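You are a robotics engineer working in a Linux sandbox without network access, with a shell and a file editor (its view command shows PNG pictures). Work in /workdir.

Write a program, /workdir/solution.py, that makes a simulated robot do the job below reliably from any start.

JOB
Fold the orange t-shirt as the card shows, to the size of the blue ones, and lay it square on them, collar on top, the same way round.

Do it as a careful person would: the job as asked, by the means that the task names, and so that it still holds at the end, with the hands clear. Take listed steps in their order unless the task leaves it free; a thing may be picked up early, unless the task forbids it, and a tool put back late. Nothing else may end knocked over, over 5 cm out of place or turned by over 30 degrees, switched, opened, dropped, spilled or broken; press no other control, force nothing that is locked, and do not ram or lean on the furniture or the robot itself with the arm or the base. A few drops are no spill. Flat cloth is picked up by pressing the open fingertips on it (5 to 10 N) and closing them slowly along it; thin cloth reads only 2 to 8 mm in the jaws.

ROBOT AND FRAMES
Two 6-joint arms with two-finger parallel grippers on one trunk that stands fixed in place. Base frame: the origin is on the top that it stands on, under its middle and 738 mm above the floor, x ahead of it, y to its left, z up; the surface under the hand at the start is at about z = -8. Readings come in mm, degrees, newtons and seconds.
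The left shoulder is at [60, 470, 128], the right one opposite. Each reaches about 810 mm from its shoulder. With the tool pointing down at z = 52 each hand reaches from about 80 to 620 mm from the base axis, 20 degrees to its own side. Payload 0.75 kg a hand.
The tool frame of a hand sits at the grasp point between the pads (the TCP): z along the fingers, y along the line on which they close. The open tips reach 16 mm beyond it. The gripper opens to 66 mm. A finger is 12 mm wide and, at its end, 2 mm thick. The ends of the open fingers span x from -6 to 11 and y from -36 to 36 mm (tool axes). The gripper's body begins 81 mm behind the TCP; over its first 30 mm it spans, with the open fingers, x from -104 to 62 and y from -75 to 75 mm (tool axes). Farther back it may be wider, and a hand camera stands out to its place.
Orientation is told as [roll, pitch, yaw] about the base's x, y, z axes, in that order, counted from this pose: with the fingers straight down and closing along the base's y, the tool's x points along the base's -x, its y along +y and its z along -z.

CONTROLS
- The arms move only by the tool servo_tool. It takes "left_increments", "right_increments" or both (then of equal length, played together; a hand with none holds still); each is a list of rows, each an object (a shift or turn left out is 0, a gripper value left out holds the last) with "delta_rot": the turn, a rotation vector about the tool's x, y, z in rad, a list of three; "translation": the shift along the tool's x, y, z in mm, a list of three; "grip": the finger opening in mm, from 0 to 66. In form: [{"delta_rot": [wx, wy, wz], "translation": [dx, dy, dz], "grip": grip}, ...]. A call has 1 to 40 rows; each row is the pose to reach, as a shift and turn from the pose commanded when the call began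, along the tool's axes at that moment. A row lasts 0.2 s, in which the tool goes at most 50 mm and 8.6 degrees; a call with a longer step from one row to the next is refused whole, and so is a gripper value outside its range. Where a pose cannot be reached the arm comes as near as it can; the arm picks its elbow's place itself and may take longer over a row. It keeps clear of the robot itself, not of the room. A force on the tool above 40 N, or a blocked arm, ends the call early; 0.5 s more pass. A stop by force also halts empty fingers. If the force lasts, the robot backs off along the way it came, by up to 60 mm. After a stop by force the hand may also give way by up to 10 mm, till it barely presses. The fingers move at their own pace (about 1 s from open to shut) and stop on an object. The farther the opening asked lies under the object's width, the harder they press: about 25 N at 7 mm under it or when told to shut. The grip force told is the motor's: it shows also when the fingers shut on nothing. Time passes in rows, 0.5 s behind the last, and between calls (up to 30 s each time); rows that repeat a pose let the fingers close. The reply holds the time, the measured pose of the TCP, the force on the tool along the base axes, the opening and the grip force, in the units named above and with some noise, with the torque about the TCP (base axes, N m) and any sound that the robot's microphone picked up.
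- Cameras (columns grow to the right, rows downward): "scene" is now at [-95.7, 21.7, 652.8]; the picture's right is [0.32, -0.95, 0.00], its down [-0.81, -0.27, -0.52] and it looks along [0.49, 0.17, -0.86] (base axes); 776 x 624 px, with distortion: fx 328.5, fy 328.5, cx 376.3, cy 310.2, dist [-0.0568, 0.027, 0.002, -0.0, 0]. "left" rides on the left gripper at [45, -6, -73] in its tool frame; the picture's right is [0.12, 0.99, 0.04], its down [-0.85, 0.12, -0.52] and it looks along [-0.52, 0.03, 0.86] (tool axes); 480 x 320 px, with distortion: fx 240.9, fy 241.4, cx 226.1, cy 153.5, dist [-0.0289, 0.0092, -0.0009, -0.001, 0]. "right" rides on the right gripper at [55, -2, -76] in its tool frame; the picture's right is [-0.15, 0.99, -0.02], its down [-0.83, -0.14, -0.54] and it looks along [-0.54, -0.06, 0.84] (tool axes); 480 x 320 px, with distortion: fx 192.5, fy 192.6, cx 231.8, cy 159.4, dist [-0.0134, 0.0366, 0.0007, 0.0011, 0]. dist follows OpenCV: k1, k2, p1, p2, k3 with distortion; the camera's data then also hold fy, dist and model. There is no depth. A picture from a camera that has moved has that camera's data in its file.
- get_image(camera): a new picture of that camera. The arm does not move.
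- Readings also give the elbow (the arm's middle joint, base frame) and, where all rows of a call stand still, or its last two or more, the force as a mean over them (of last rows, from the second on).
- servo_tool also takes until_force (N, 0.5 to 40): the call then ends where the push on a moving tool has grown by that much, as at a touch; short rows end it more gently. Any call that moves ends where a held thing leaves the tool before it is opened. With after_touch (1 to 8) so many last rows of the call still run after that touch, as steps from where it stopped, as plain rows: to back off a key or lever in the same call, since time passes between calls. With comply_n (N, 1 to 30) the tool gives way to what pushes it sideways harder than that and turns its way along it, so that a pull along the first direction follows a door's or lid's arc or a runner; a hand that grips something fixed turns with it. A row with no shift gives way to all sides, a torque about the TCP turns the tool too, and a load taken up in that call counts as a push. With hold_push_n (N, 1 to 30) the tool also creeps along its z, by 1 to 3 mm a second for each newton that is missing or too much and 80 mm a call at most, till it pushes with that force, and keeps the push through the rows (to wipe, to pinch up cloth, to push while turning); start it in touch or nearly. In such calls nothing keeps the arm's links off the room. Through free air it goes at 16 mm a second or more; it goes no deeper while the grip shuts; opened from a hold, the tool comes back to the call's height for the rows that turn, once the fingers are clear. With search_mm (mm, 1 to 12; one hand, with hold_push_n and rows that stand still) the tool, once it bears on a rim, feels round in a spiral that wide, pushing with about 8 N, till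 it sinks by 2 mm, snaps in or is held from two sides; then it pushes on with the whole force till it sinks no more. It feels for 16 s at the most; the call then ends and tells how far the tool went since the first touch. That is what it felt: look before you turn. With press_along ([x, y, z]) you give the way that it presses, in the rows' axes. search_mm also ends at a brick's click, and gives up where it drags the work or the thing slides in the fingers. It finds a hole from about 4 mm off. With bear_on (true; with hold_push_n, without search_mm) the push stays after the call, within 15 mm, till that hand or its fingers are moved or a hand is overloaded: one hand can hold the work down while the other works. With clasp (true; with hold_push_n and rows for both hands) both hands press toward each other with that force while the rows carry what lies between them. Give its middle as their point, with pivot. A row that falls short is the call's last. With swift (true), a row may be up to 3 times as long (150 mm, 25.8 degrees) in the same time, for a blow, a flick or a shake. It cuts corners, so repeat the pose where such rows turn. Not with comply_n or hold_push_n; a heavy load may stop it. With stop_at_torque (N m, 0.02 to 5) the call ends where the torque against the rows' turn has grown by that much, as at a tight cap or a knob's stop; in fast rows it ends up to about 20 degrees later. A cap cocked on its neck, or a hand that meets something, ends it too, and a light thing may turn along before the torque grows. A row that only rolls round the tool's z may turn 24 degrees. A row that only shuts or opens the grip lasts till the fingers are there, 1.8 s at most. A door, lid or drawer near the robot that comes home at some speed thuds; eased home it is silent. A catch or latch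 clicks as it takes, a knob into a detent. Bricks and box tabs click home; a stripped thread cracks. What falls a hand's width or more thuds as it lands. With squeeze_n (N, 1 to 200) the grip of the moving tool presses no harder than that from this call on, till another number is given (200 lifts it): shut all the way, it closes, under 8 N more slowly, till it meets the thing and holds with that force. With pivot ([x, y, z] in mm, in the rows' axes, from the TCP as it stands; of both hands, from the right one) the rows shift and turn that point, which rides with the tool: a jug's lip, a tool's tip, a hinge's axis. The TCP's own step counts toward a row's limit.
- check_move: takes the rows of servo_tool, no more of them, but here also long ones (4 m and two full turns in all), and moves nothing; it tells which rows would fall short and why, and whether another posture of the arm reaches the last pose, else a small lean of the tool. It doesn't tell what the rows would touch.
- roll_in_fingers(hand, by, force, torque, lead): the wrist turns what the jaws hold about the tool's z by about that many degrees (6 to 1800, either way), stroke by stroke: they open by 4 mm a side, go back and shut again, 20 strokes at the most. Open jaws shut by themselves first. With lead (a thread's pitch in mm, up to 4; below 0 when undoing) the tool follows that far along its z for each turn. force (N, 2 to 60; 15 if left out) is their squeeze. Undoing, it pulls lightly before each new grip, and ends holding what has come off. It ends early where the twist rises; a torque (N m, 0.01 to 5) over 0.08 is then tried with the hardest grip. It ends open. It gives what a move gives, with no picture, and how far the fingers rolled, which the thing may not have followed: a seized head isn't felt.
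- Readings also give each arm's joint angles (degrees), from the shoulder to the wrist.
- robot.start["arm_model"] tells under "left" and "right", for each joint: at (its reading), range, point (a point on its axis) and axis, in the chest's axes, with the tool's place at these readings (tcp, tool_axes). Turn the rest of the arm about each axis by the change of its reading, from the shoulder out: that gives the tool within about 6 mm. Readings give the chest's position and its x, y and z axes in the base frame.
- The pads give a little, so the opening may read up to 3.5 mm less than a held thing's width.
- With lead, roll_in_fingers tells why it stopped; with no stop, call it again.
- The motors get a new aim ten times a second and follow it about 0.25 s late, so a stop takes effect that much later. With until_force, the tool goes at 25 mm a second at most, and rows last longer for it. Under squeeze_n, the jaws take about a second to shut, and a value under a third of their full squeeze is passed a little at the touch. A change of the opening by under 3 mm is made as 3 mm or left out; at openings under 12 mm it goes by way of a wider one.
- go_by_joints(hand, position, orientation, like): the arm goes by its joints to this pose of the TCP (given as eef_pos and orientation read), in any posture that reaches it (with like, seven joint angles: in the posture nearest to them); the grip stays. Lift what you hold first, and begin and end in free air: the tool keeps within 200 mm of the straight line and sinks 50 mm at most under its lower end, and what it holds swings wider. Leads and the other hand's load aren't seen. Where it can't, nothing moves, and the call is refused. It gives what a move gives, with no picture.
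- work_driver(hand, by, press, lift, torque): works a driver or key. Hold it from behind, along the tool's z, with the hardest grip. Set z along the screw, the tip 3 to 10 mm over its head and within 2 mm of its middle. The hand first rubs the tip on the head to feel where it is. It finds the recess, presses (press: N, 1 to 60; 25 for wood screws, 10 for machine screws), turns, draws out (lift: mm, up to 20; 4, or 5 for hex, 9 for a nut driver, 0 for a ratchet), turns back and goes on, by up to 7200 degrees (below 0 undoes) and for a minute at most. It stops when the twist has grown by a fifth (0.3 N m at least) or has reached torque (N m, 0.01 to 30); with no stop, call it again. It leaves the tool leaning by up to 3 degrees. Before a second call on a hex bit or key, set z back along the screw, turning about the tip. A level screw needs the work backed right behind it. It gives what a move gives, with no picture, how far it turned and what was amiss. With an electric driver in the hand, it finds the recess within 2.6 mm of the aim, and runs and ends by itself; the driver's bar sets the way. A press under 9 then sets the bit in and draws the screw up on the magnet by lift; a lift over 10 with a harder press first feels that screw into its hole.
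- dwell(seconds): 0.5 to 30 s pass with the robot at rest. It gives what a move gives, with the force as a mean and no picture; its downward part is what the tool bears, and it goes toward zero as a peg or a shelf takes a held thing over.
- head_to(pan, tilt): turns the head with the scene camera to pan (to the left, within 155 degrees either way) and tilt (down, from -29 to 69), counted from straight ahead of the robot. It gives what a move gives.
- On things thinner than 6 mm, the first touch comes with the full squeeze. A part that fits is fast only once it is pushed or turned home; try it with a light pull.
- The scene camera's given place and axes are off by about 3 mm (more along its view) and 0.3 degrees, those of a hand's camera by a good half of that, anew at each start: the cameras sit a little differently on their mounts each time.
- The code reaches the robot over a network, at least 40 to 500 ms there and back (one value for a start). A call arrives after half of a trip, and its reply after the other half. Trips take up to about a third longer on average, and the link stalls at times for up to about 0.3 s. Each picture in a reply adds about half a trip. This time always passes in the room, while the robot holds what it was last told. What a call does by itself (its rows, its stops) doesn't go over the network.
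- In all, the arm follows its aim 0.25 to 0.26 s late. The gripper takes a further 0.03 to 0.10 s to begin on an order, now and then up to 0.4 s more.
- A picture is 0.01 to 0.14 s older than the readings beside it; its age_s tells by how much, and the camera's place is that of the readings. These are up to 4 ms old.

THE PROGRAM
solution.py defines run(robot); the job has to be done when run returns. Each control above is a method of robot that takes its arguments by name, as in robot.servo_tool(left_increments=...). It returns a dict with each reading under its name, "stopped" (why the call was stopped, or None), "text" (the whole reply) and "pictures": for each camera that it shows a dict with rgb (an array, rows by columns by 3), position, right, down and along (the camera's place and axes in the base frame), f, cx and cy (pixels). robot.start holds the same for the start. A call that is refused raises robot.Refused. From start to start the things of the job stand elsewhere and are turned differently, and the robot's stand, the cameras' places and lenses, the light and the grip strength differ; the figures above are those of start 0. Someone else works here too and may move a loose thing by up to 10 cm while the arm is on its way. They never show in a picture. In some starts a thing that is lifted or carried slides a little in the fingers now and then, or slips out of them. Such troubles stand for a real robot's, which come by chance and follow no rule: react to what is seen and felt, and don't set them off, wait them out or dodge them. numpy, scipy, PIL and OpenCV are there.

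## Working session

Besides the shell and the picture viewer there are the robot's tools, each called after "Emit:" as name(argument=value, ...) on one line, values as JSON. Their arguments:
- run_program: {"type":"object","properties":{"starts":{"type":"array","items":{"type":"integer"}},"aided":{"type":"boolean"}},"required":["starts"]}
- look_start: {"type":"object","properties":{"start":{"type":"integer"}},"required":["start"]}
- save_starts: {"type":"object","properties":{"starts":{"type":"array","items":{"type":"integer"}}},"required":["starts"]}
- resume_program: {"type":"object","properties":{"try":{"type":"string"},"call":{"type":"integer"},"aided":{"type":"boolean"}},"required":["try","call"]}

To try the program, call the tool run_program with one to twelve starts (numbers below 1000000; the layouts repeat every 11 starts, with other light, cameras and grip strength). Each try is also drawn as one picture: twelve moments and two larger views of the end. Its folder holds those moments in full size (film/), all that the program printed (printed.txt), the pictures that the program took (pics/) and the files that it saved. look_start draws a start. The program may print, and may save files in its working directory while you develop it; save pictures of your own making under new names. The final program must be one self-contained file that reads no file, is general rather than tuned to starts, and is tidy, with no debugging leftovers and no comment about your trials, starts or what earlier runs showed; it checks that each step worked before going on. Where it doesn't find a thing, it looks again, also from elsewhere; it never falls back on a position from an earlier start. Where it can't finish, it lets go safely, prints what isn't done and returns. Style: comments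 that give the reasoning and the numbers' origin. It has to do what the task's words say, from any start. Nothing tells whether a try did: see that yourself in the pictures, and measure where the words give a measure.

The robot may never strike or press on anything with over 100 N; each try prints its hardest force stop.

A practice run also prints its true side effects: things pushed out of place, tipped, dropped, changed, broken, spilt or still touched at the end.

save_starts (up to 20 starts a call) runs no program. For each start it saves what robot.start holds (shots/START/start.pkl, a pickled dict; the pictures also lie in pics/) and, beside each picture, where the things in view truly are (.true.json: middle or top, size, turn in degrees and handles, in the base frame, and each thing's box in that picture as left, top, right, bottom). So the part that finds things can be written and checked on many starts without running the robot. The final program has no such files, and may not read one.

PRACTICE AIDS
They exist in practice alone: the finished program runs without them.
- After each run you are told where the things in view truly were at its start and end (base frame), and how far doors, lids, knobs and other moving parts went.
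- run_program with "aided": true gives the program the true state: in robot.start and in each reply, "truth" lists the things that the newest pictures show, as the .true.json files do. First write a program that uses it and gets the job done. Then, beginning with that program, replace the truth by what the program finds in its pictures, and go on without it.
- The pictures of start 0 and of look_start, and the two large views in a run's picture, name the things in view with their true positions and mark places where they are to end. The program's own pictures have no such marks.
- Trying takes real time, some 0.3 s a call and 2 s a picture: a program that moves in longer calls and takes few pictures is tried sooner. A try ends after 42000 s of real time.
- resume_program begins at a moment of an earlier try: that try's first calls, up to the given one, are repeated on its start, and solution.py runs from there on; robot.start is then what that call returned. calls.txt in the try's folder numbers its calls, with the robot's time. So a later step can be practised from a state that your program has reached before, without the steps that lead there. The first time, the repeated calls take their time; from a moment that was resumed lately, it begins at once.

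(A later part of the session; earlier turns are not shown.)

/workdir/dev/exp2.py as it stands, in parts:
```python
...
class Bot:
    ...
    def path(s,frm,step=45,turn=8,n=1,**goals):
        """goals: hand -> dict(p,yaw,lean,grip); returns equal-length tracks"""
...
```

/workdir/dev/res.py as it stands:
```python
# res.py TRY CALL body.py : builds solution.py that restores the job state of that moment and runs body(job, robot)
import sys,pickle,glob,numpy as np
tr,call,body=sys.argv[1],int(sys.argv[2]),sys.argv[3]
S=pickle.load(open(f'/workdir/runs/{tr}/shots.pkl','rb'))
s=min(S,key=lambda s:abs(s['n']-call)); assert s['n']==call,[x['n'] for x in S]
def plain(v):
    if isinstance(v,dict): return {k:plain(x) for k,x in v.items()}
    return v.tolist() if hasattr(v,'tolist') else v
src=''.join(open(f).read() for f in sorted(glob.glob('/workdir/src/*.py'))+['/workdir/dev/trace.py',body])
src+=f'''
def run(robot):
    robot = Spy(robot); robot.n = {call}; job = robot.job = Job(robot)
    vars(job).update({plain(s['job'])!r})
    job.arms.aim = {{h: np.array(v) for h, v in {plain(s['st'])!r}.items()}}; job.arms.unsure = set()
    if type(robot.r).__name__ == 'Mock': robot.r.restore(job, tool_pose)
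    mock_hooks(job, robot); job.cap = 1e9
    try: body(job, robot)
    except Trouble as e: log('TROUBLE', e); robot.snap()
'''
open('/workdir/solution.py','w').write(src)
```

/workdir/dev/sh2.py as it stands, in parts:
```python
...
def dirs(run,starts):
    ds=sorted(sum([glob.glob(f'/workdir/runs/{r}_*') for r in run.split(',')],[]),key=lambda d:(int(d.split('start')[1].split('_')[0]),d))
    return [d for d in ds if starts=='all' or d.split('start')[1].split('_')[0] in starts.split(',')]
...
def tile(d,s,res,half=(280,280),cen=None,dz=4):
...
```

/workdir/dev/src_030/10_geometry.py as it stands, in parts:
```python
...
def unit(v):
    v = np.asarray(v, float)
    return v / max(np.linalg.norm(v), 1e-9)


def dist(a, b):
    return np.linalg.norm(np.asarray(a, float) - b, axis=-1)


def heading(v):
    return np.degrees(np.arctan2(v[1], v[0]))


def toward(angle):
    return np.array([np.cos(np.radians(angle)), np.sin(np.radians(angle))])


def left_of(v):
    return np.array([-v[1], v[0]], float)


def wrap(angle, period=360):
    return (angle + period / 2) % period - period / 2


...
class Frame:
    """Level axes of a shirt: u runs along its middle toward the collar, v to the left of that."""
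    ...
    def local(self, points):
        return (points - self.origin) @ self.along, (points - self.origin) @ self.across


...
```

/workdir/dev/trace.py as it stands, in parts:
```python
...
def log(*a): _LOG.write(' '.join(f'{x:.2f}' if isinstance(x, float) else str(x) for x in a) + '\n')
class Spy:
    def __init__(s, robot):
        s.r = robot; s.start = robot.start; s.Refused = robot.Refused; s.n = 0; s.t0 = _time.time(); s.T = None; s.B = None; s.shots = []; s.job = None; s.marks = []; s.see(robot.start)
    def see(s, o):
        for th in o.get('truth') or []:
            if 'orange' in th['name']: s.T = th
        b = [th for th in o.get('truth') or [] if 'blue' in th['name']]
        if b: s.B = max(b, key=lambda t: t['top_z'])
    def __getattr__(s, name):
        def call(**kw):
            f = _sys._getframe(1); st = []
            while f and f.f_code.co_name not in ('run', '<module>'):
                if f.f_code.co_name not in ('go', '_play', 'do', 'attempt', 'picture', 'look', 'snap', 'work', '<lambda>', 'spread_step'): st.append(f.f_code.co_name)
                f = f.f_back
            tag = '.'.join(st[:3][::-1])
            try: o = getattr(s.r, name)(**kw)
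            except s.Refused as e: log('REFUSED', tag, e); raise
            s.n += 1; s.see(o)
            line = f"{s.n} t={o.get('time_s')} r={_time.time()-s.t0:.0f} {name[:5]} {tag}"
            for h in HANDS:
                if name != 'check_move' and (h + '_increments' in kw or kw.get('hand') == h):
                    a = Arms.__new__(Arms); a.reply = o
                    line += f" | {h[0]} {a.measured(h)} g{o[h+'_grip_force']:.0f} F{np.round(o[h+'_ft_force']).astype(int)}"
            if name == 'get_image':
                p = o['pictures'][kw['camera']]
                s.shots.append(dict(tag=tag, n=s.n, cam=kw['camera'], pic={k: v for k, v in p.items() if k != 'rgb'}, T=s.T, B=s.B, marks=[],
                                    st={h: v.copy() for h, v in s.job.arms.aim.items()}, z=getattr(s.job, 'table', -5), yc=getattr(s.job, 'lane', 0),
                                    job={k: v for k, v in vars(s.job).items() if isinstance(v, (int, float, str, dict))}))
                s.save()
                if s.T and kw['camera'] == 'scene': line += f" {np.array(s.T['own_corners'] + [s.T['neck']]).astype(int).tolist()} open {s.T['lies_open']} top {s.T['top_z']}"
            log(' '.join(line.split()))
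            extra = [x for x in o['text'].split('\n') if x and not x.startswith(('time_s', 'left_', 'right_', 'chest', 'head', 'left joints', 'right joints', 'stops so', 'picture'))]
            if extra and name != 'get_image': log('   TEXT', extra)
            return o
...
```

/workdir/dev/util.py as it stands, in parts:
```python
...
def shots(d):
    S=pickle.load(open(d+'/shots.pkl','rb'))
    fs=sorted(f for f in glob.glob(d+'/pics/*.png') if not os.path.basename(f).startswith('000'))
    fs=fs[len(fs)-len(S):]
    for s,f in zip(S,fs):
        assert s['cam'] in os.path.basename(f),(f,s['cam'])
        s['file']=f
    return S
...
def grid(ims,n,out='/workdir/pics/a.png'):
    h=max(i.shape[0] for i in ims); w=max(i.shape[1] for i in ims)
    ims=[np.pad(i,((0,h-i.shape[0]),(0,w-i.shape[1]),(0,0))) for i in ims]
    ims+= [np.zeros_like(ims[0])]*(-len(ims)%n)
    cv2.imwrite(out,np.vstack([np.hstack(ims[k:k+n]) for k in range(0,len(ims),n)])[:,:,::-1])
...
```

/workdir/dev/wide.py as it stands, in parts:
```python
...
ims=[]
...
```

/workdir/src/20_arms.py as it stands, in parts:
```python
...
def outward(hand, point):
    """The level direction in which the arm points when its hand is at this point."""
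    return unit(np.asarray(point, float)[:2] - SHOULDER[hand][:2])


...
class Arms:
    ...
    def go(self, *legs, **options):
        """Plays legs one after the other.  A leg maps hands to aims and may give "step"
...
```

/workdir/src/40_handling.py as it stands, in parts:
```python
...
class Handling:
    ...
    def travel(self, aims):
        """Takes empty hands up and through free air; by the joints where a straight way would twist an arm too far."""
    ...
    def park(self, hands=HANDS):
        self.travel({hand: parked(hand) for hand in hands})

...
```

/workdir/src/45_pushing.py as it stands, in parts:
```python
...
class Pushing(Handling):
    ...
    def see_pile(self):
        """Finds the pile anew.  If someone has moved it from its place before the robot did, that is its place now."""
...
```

View /workdir/pics/a.png

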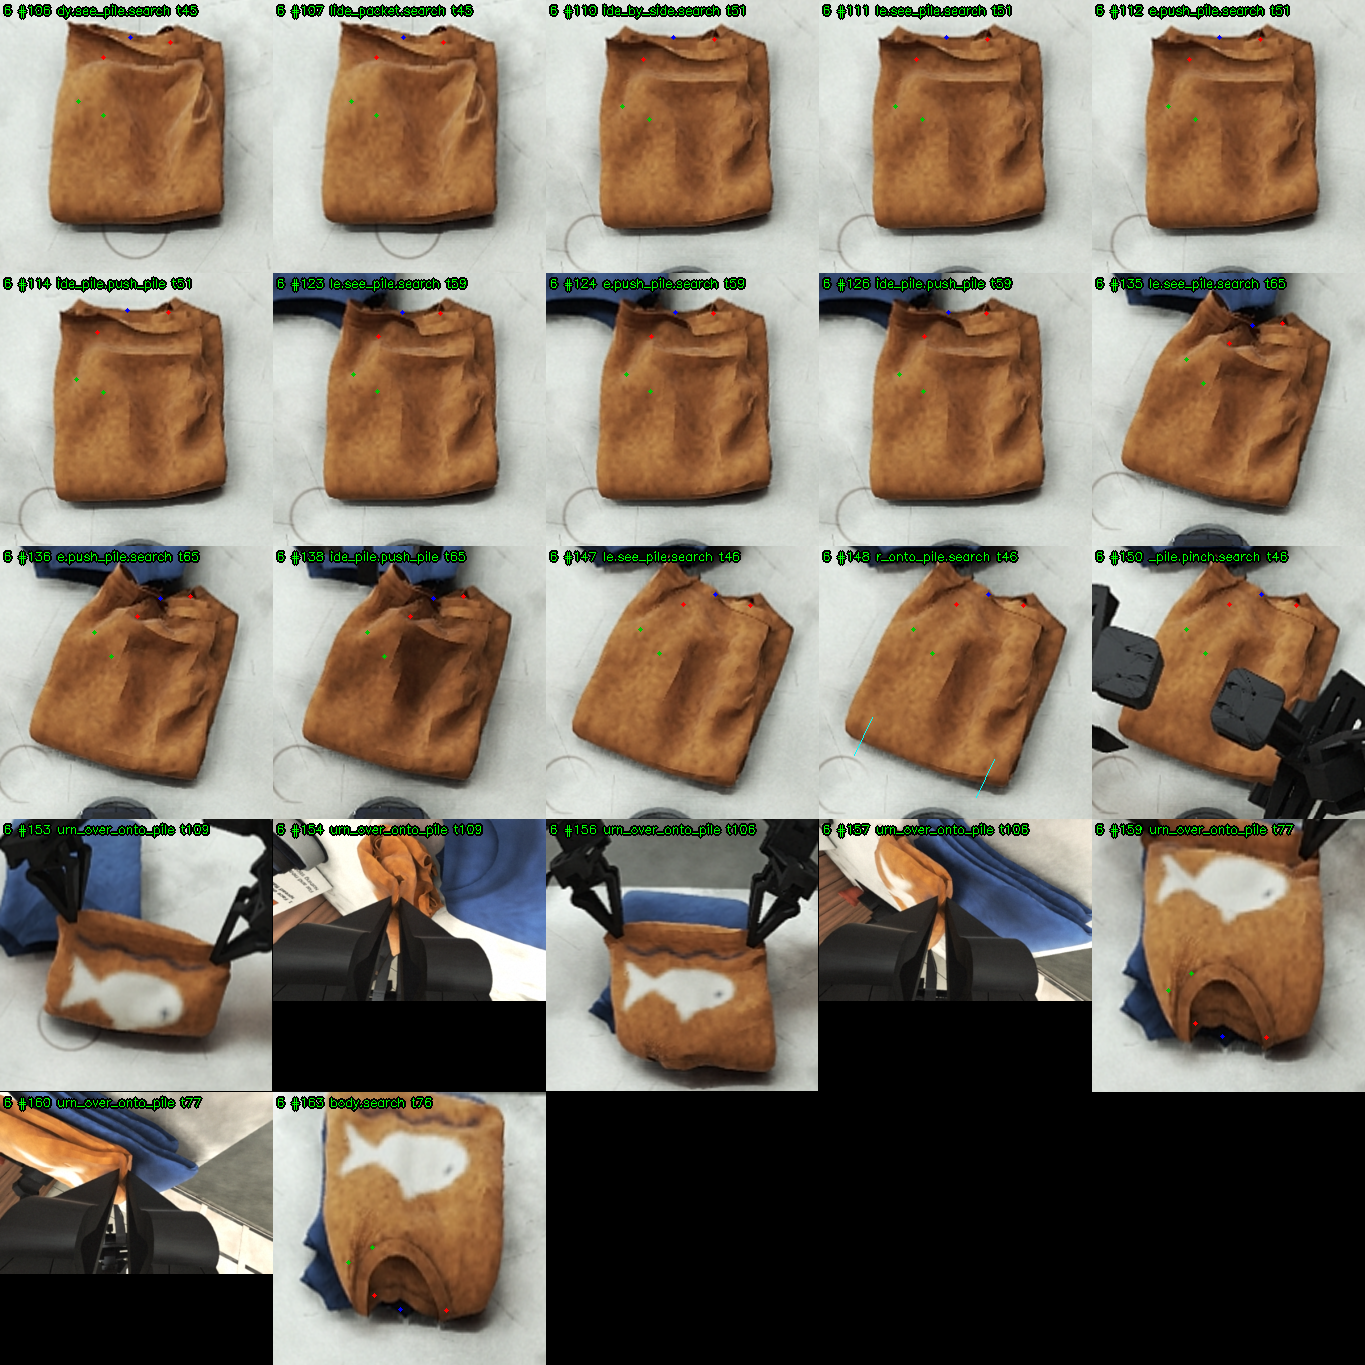

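```bash
cd /workdir; cat dev/wide.py; python3 - <<'EOF'
import sys; sys.path.insert(0,'/workdir/dev')
from sh2 import *
d=dirs('031','6')[0]; ims=[]
for s in shots(d):
    if s['n'] in (111,123,135,147,159,163):
        c={111:(298,392),123:(416,101)}.get(s['n'],(420,-8))
        ims.append(tile(d,s,0.8,(160,150),c,30)); print(s['n'],s['B'])
grid(ims,3)
EOF
```

```text
import sys; sys.path.insert(0,'/workdir/dev')
from sh2 import *
# wide.py run start:lo-hi res ncol cx cy hx hy dz
run=sys.argv[1]; res=float(sys.argv[3]); ncol=int(sys.argv[4]); cx,cy,hx,hy,dz=map(float,sys.argv[5:10])
ims=[]
for part in sys.argv[2].split(','):
    st,r=part.split(':'); lo,hi=map(int,r.split('-'))
    for d in dirs(run,st):
        ims+=[tile(d,{**s,'snap':False},res,(hx,hy),(cx,cy),dz) for s in shots(d) if lo<=s['n']<=hi and s['cam']=='scene']
grid(ims,ncol)
111 {'name': 'folded blue t-shirt', 'centre': [293.0, 385.0, 25.0], 'corners': [[208.0, 289.0, 32.0], [410.0, 321.0, 26.0], [405.0, 461.0, 26.0], [201.0, 475.0, 32.0]], 'top_z': 36.0}
123 {'name': 'folded blue t-shirt', 'centre': [409.0, 103.0, 25.0], 'corners': [[313.0, 16.0, 33.0], [520.0, 32.0, 26.0], [526.0, 172.0, 27.0], [300.0, 168.0, 31.0]], 'top_z': 37.0}
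135 {'name': 'folded blue t-shirt', 'centre': [390.0, -3.0, 25.0], 'corners': [[487.0, -92.0, 26.0], [515.0, 47.0, 26.0], [296.0, 82.0, 32.0], [280.0, -68.0, 31.0]], 'top_z': 40.0}
147 {'name': 'folded blue t-shirt', 'centre': [425.0, -5.0, 25.0], 'corners': [[527.0, -85.0, 25.0], [542.0, 54.0, 25.0], [320.0, 65.0, 32.0], [335.0, -85.0, 30.0]], 'top_z': 36.0}
159 {'name': 'folded blue t-shirt', 'centre': [457.0, 0.0, 23.0], 'corners': [[552.0, -87.0, 16.0], [575.0, 50.0, 15.0], [391.0, 103.0, 15.0], [368.0, -72.0, 18.0]], 'top_z': 36.0}
163 {'name': 'folded blue t-shirt', 'centre': [454.0, 0.0, 23.0], 'corners': [[550.0, -87.0, 16.0], [574.0, 50.0, 16.0], [390.0, 103.0, 15.0], [365.0, -71.0, 15.0]], 'top_z': 36.0}
```

View /workdir/pics/a.png

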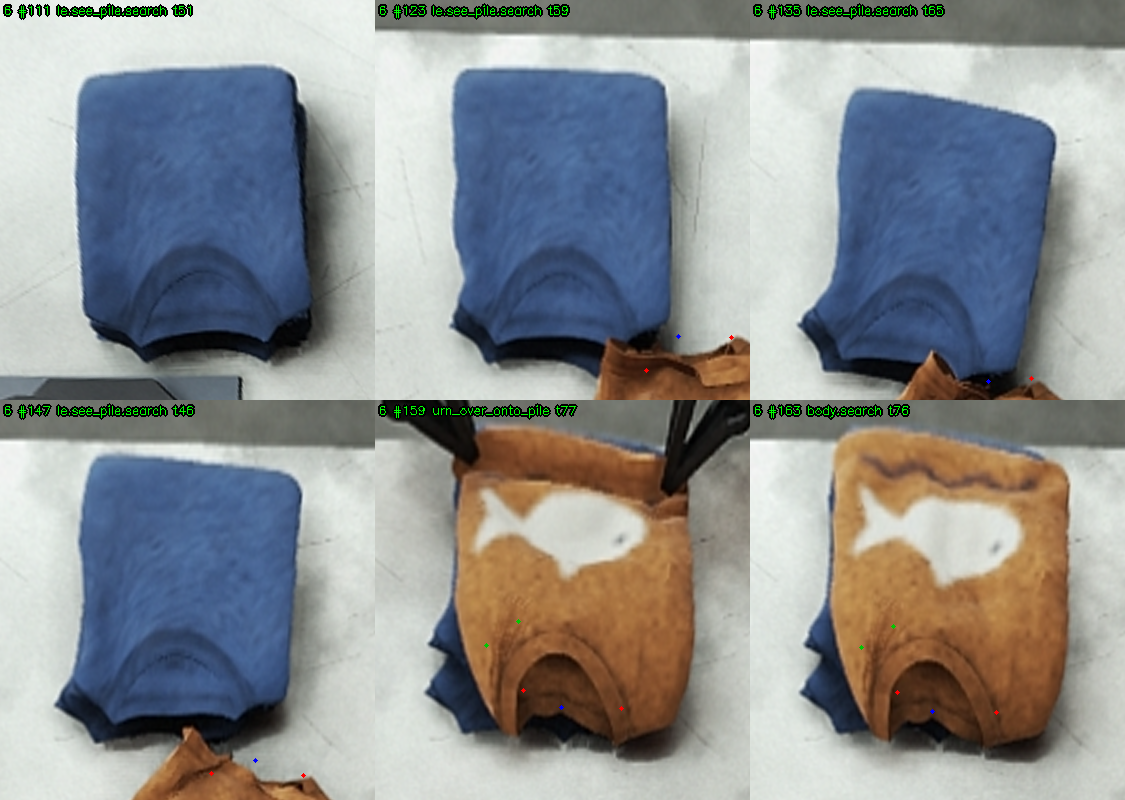

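View /workdir/runs/031_start6/film.png

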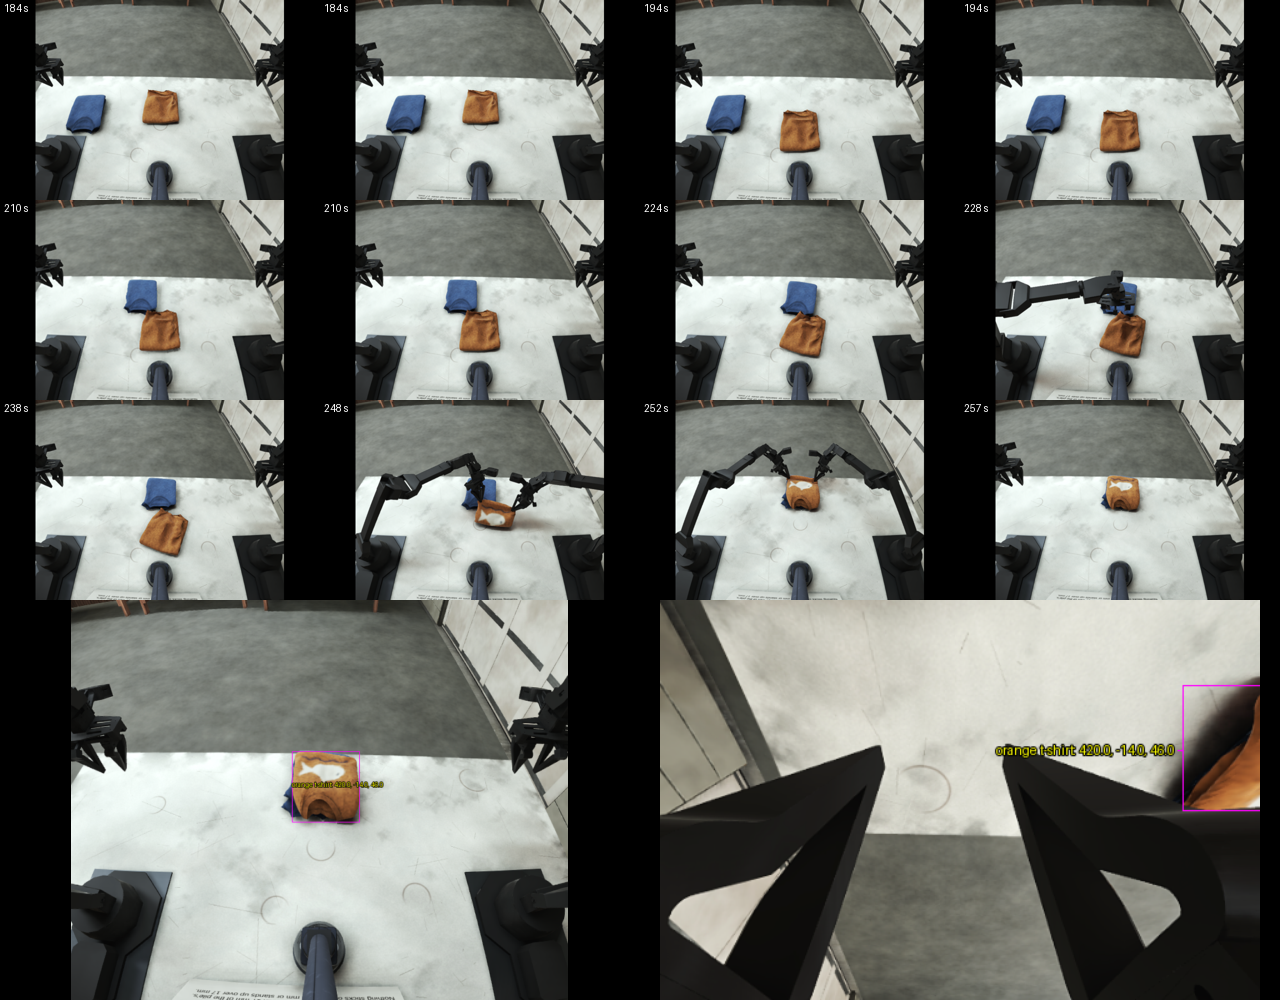

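```bash
cd /workdir; python3 - <<'EOF'
import sys; sys.path.insert(0,'/workdir/dev')
from sh2 import *
for r in ('031','027'):
  d=dirs(r,'6')[0]
  for s in shots(d):
    if s['cam']=='scene' and (s['n']>146 and r=='031' or r=='027' and s['n']<150): print(r,s['n'],s['tag'][-25:],s['B']['centre'],s['B']['corners'])
EOF
python3 - <<'EOF'
s=open('/workdir/dev/trace.py').read()
s=s.replace("        if b: s.B = max(b, key=lambda t: t['top_z'])","        if b: s.B = max(b, key=lambda t: t['top_z']); s.Bs = [np.array(t['centre']).astype(int).tolist() for t in b]")
s=s.replace("top {s.T['top_z']}\"","top {s.T['top_z']} B {s.Bs}\"").replace("s.B = None;","s.B = s.Bs = None;")
open('/workdir/dev/trace.py','w').write(s)
EOF
cat > dev/b9.py <<'EOF'
def body(job, robot):
    arms = job.arms
    def drag(hand, z, by, turn):
        job.see_pile(); p = job.pile; log('BLUE', robot.Bs)
        arm = heading(outward(hand, p.middle)); yaw = arm + wrap(heading(p.along) + 90 + turn / 2 - arm, 180) - turn / 2
        leg = lambda k, h, step=25: {hand: np.array([*(p.middle + k * np.array(by)), job.floor[hand] + h, yaw + k * turn, 0, 0, 66.]), 'step': step}
        job.travel({hand: leg(0, 115)[hand]})
        arms.go(leg(0, 55, 45), leg(0, z))
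        arms.go(leg(1, z, 30))
        arms.go(leg(1, 100, 40)); job.park([hand])
    drag('left', 24, (20, -120), 0)
    drag('left', 14, (0, 0), 50)
    drag('left', 6, (-20, 120), -50)
    job.see_pile(); log('BLUE', robot.Bs)
EOF
cat > dev/piles.py <<'EOF'
import sys; sys.path.insert(0,'/workdir/dev')
from sh2 import *
# piles.py run starts res ncol [substr] : views centred on the top blue shirt
ims=[]; key=sys.argv[5] if len(sys.argv)>5 else 'see_pile'
for d in dirs(sys.argv[1],sys.argv[2]):
    ims+=[tile(d,{**s,'snap':False},float(sys.argv[3]),(160,160),s['B']['centre'],30) for s in shots(d) if s['cam']=='scene' and any(k in s['tag'] for k in key.split(','))]
grid(ims,int(sys.argv[4]))
EOF
python3 dev/res.py 015_start6 105 dev/b9.py
```

```text
031 147 lide_pile.see_pile.search [425.0, -5.0, 25.0] [[527.0, -85.0, 25.0], [542.0, 54.0, 25.0], [320.0, 65.0, 32.0], [335.0, -85.0, 30.0]]
031 148 urn_over_onto_pile.search [425.0, -5.0, 25.0] [[527.0, -85.0, 25.0], [542.0, 54.0, 25.0], [320.0, 65.0, 32.0], [335.0, -85.0, 30.0]]
031 150 er_onto_pile.pinch.search [425.0, -5.0, 25.0] [[527.0, -85.0, 25.0], [542.0, 54.0, 25.0], [320.0, 65.0, 32.0], [335.0, -85.0, 30.0]]
031 153 body.turn_over_onto_pile [425.0, -5.0, 25.0] [[527.0, -85.0, 25.0], [542.0, 54.0, 25.0], [320.0, 65.0, 32.0], [335.0, -85.0, 30.0]]
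031 156 body.turn_over_onto_pile [429.0, -2.0, 25.0] [[527.0, -86.0, 24.0], [546.0, 53.0, 25.0], [360.0, 97.0, 16.0], [337.0, -76.0, 16.0]]
031 159 body.turn_over_onto_pile [457.0, 0.0, 23.0] [[552.0, -87.0, 16.0], [575.0, 50.0, 15.0], [391.0, 103.0, 15.0], [368.0, -72.0, 18.0]]
031 163 body.search [454.0, 0.0, 23.0] [[550.0, -87.0, 16.0], [574.0, 50.0, 16.0], [390.0, 103.0, 15.0], [365.0, -71.0, 15.0]]
027 106 body.see_pile.search [293.0, 385.0, 25.0] [[208.0, 289.0, 32.0], [410.0, 321.0, 26.0], [405.0, 461.0, 26.0], [201.0, 475.0, 32.0]]
027 107 laces.slide_packet.search [293.0, 385.0, 25.0] [[208.0, 289.0, 32.0], [410.0, 321.0, 26.0], [405.0, 461.0, 26.0], [201.0, 475.0, 32.0]]
027 110 lide_pile.see_pile.search [293.0, 385.0, 25.0] [[208.0, 289.0, 32.0], [410.0, 321.0, 26.0], [405.0, 461.0, 26.0], [201.0, 475.0, 32.0]]
027 111 ide_pile.push_pile.search [293.0, 385.0, 25.0] [[208.0, 289.0, 32.0], [410.0, 321.0, 26.0], [405.0, 461.0, 26.0], [201.0, 475.0, 32.0]]
027 113 aces.slide_pile.push_pile [293.0, 385.0, 25.0] [[208.0, 289.0, 32.0], [410.0, 321.0, 26.0], [405.0, 461.0, 26.0], [201.0, 475.0, 32.0]]
027 116 lide_pile.see_pile.search [309.0, 69.0, 25.0] [[222.0, -26.0, 32.0], [427.0, 8.0, 26.0], [420.0, 148.0, 27.0], [219.0, 158.0, 32.0]]
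027 117 urn_over_onto_pile.search [309.0, 69.0, 25.0] [[222.0, -26.0, 32.0], [427.0, 8.0, 26.0], [420.0, 148.0, 27.0], [219.0, 158.0, 32.0]]
027 119 er_onto_pile.pinch.search [309.0, 69.0, 25.0] [[222.0, -26.0, 32.0], [427.0, 8.0, 26.0], [420.0, 148.0, 27.0], [219.0, 158.0, 32.0]]
027 122 body.turn_over_onto_pile [309.0, 69.0, 25.0] [[222.0, -26.0, 32.0], [427.0, 8.0, 26.0], [420.0, 148.0, 27.0], [219.0, 158.0, 32.0]]
027 124 urn_over_onto_pile.search [314.0, 69.0, 25.0] [[234.0, -28.0, 15.0], [430.0, 9.0, 25.0], [421.0, 148.0, 26.0], [227.0, 160.0, 15.0]]
027 127 urn_over_onto_pile.search [313.0, 69.0, 24.0] [[233.0, -27.0, 14.0], [431.0, 10.0, 21.0], [422.0, 148.0, 24.0], [226.0, 158.0, 15.0]]
027 130 urn_over_onto_pile.search [313.0, 69.0, 24.0] [[232.0, -28.0, 15.0], [431.0, 8.0, 18.0], [421.0, 149.0, 21.0], [223.0, 158.0, 16.0]]
027 134 body.search [312.0, 69.0, 24.0] [[231.0, -27.0, 15.0], [429.0, 8.0, 17.0], [421.0, 148.0, 23.0], [223.0, 158.0, 16.0]]
027 137 body.search [312.0, 69.0, 23.0] [[230.0, -27.0, 12.0], [429.0, 8.0, 17.0], [420.0, 149.0, 21.0], [222.0, 158.0, 15.0]]
027 138 lide_pile.see_pile.search [312.0, 69.0, 23.0] [[230.0, -27.0, 12.0], [429.0, 8.0, 17.0], [420.0, 149.0, 21.0], [222.0, 158.0, 15.0]]
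027 140 body.slide_pile.push_pile [312.0, 69.0, 23.0] [[230.0, -27.0, 12.0], [429.0, 8.0, 17.0], [420.0, 149.0, 21.0], [222.0, 158.0, 15.0]]
027 145 lide_pile.see_pile.search [312.0, 83.0, 23.0] [[233.0, -13.0, 12.0], [431.0, 22.0, 17.0], [422.0, 161.0, 21.0], [220.0, 169.0, 15.0]]
027 147 body.slide_pile.push_pile [312.0, 83.0, 23.0] [[233.0, -13.0, 12.0], [431.0, 22.0, 17.0], [422.0, 161.0, 21.0], [220.0, 169.0, 15.0]]
```

Emit:
resume_program(try="015_start6", call=105, aided=true)

```text
start 6: the program ran to its end; ended at 218 s after 19 calls; force stops 0; side effects: none; picture: runs/032_start6/film.png
truly, at the start (base frame, mm): orange t-shirt middle [270.0, 3.0, 24.0], its own corners (two of the hem, then the upper outer ends) [[277.0, 54.0, -3.0], [289.0, -11.0, -4.0], [312.0, -75.0, -3.0], [217.0, 57.0, -3.0]], the middle of its top edge [270.0, -54.0, 17.0], 20% lying open; folded blue t-shirt middle [293.0, 385.0, 25.0]; folded blue t-shirt middle [287.0, 390.0, 5.0]
truly, at the end (base frame, mm): orange t-shirt middle [337.0, -6.0, 9.0], its own corners (two of the hem, then the upper outer ends) [[440.0, -43.0, 21.0], [424.0, 30.0, 8.0], [375.0, 58.0, 7.0], [360.0, 30.0, 14.0]], the middle of its top edge [446.0, 0.0, -3.0], 26% lying open; folded blue t-shirt middle [287.0, 391.0, 23.0]; folded blue t-shirt middle [283.0, 390.0, 4.0]
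```

```bash
cd /workdir; grep -v "park\|get_i\|travel" runs/032_start6/log.txt | cut -c1-200; python3 dev/piles.py 032 6 0.9 4
```

```text
pile [298.5 392.7] -176.49 179.52 212.74
BLUE [[293, 385, 25], [287, 390, 5]]
108 t=189.1 r=5 servo body.drag | l [298.2 393. 19.9 -86.4 0.1 0.1 66. ] g0 F[2 0 8]
109 t=190.8 r=10 servo body.drag | l [318.1 280.4 15.2 -86.1 -0.3 0.6 66. ] g0 F[-6 6 4]
110 t=191.8 r=13 servo body.drag | l [316.6 276.6 84.5 -86.5 -1.2 1.2 66. ] g0 F[ 2 0 -7]
pile [317.5 285.5] -175.95 170.10 215.36
BLUE [[311, 281, 24], [304, 289, 5]]
114 t=200.7 r=23 servo body.drag | l [318.2 285.6 12. -85.8 0. -0.1 66. ] g0 F[ 2 0 10]
115 t=202.8 r=32 servo body.drag | l [320.5 285.4 12.1 -38.6 0.5 -0.3 65.7] g0 F[ 0 2 14]
116 t=204.0 r=36 servo body.drag | l [314.5 288.6 82.9 -36. -1.5 1. 66. ] g0 F[ 0 0 -7]
pile [312. 284.] -156.50 172.41 206.64
BLUE [[307, 279, 23], [300, 284, 4]]
120 t=210.3 r=45 servo body.drag | l [315.4 284. 7.8 -66.2 0.8 -0.5 64.4] g0 F[ 0 0 21]
121 t=212.5 r=52 servo body.drag | l [ 297.8 385.5 9.4 -116.2 1.6 -1.9 64.1] g0 F[ 4 -16 26]
122 t=213.7 r=56 servo body.drag | l [ 287.5 405.3 85.4 -116.5 -1.3 0.4 64.4] g0 F[ 0 0 -6]
pile [292.9 395.2] 161.41 155.59 205.43
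BLUE [[287, 391, 23], [283, 390, 4]]
```

View /workdir/pics/a.png

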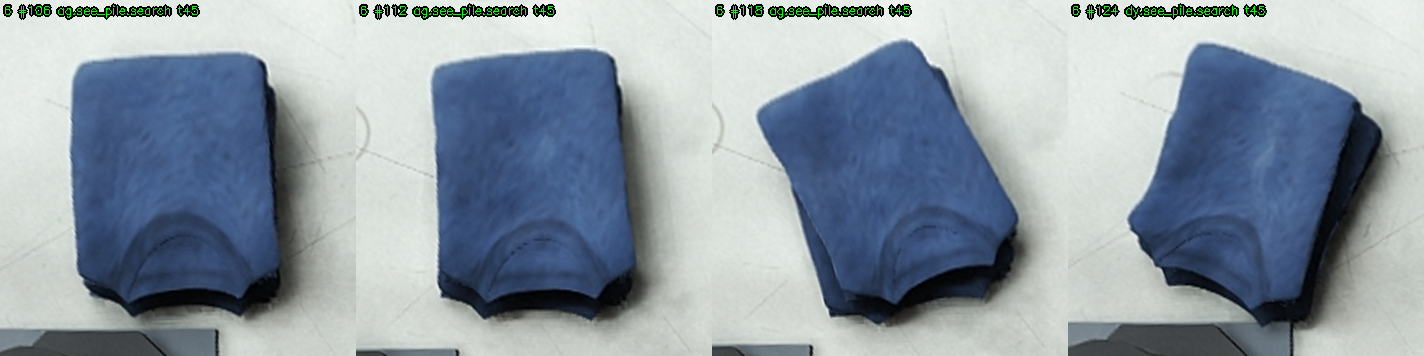

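```bash
cd /workdir; cat > dev/bc.py <<'EOF'
import sys; sys.path.insert(0,'/workdir/dev')
from sh2 import *
for d in dirs(sys.argv[1],sys.argv[2]):
  for s in shots(d):
    if 'see_pile' in s['tag']:
        C=np.array(s['B']['corners']); print(s['n'],s['B']['centre'],np.linalg.norm((C-np.roll(C,1,0))[:,:2],axis=1).round(),s['B']['top_z'])
EOF
python3 dev/bc.py 032 6; python3 dev/bc.py 031 6
cat > dev/b9.py <<'EOF'
def body(job, robot):
    arms = job.arms
    def drag(hand, z, by, turn, ahead=30, opening=66):
        job.see_pile(); p = job.pile; log('BLUE', robot.Bs); by = np.array(by, float); turn = turn or .01
        pole = p.middle + by / 2 + left_of(by) / 2 / np.tan(np.radians(turn) / 2)
        d = toward(heading(by) - turn / 2)
        spot = p.middle + unit(p.middle - pole) * 75**2 / dist(p.middle, pole) + ahead * d
        log('spot', Frame(p.middle, p.along).local(spot), 'goal', p.middle + by, heading(p.along) + turn)
        arm = heading(outward(hand, p.middle + by / 2)); yaw = arm + wrap(heading(d) + turn / 2 - arm, 180) - turn / 2
        leg = lambda k, h, step=30: {hand: np.array([*(pole + dist(spot, pole) * toward(heading(spot - pole) + k * turn)), job.floor[hand] + h, yaw + k * turn, 0, 0, opening]), 'step': step}
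        job.travel({hand: leg(0, 115)[hand]})
        arms.go(leg(0, 55, 45), leg(0, z))
        arms.go(*[leg(k, z + 3) for k in np.linspace(0, 1, 8)[1:]])
        arms.go(leg(1, 100, 40)); job.park([hand])
    drag('left', 27, (20, -200), 80)
    drag('left', 27, (0, -170), -80)
    drag('left', 27, (-20, 370), 0, 40)
    job.see_pile(); log('BLUE', robot.Bs)
EOF
python3 dev/res.py 015_start6 105 dev/b9.py
```

```text
106 [293.0, 385.0, 25.0] [186. 205. 140. 204.] 36.0
112 [311.0, 281.0, 24.0] [158. 230. 137. 197.] 37.0
118 [307.0, 279.0, 23.0] [178. 205. 130. 191.] 37.0
124 [287.0, 391.0, 23.0] [199. 130. 186. 175.] 37.0
106 [293.0, 385.0, 25.0] [186. 205. 140. 204.] 36.0
111 [293.0, 385.0, 25.0] [186. 205. 140. 204.] 36.0
123 [409.0, 103.0, 25.0] [153. 208. 140. 226.] 37.0
135 [390.0, -3.0, 25.0] [208. 142. 222. 151.] 40.0
147 [425.0, -5.0, 25.0] [192. 140. 222. 151.] 36.0
```

Emit:
resume_program(try="015_start6", call=105, aided=true)

```text
start 6: the program ran to its end; ended at 222 s after 19 calls; force stops 0; side effects: cp pile was pushed out of place; cp pile was pushed out of place; picture: runs/033_start6/film.png
truly, at the start (base frame, mm): orange t-shirt middle [270.0, 3.0, 24.0], its own corners (two of the hem, then the upper outer ends) [[277.0, 54.0, -3.0], [289.0, -11.0, -4.0], [312.0, -75.0, -3.0], [217.0, 57.0, -3.0]], the middle of its top edge [270.0, -54.0, 17.0], 20% lying open; folded blue t-shirt middle [293.0, 385.0, 25.0]; folded blue t-shirt middle [287.0, 390.0, 5.0]
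truly, at the end (base frame, mm): orange t-shirt middle [298.0, -102.0, 9.0], its own corners (two of the hem, then the upper outer ends) [[407.0, -88.0, 19.0], [357.0, -37.0, 7.0], [299.0, -36.0, 15.0], [300.0, -64.0, 14.0]], the middle of its top edge [394.0, -48.0, -2.0], 25% lying open; folded blue t-shirt middle [309.0, 277.0, 22.0]; folded blue t-shirt middle [305.0, 289.0, 4.0]
```

```bash
cd /workdir; grep -v "park\|get_i\|travel" runs/033_start6/log.txt | cut -c1-200; python3 dev/bc.py 033 6; python3 dev/piles.py 033 6 0.9 4
```

```text
pile [298.5 392.7] -176.49 179.52 212.74
BLUE [[293, 385, 25], [287, 390, 5]]
spot (np.float64(46.81494449368528), np.float64(1.652776900920879)) goal [318.5 192.7] -96.49
108 t=189.8 r=5 servo body.drag | l [ 251.8 388.6 23. -124.3 -0.1 -0.1 65.8] g0 F[2 0 7]
109 t=193.2 r=20 servo body.drag | l [310.1 149. 20.6 -44.5 -0.8 0.8 65.8] g0 F[-8 7 1]
110 t=194.3 r=30 servo body.drag | l [310.8 148.3 78.6 -44.5 -1.4 1.7 65.8] g0 F[ 1 -1 -7]
pile [313.7 201. ] -100.38 173.39 217.49
BLUE [[305, 196, 24], [296, 194, 5]]
spot (np.float64(-13.631521608806889), np.float64(50.235578259074494)) goal [313.7  31. ] -180.38
114 t=200.4 r=37 servo body.drag | l [364.2 207.3 21.5 -49.7 -0.1 0.3 65.8] g0 F[ 2 -1 6]
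115 t=203.9 r=72 servo body.drag | l [ 330.3 -11.2 17.8 -129.6 0.4 -0.5 65.8] g0 F[-8 15 2]
116 t=204.9 r=84 servo body.drag | l [ 325.8 -12.8 70.2 -129.9 1.5 -2.8 65.8] g0 F[ 1 -2 -6]
pile [317.2  65.7] -164.12 185.71 209.91
BLUE [[311, 73, 5], [313, 56, 23]]
spot (np.float64(-8.859057628483832), np.float64(-39.00662898732822)) goal [297.2 435.7] -164.11
120 t=213.8 r=99 servo body.drag | l [316.6 104.8 20.9 -86.8 -0.2 0.4 66. ] g0 F[ 1 -1 6]
121 t=217.2 r=115 servo body.drag | l [292.2 473.6 22.4 -87. -1.1 0. 66. ] g0 F[ 8 -1 -1]
122 t=218.3 r=116 servo body.drag | l [290.6 474. 88.2 -87. -1.4 0. 66. ] g0 F[ 0 0 -6]
pile [313.8 284.7] -154.97 177.85 212.34
BLUE [[309, 277, 22], [305, 289, 4]]
106 [293.0, 385.0, 25.0] [186. 205. 140. 204.] 36.0
112 [305.0, 196.0, 24.0] [177. 207. 139. 204.] 37.0
118 [313.0, 56.0, 23.0] [157. 215. 140. 202.] 37.0
124 [309.0, 277.0, 22.0] [157. 215. 139. 203.] 36.0
```

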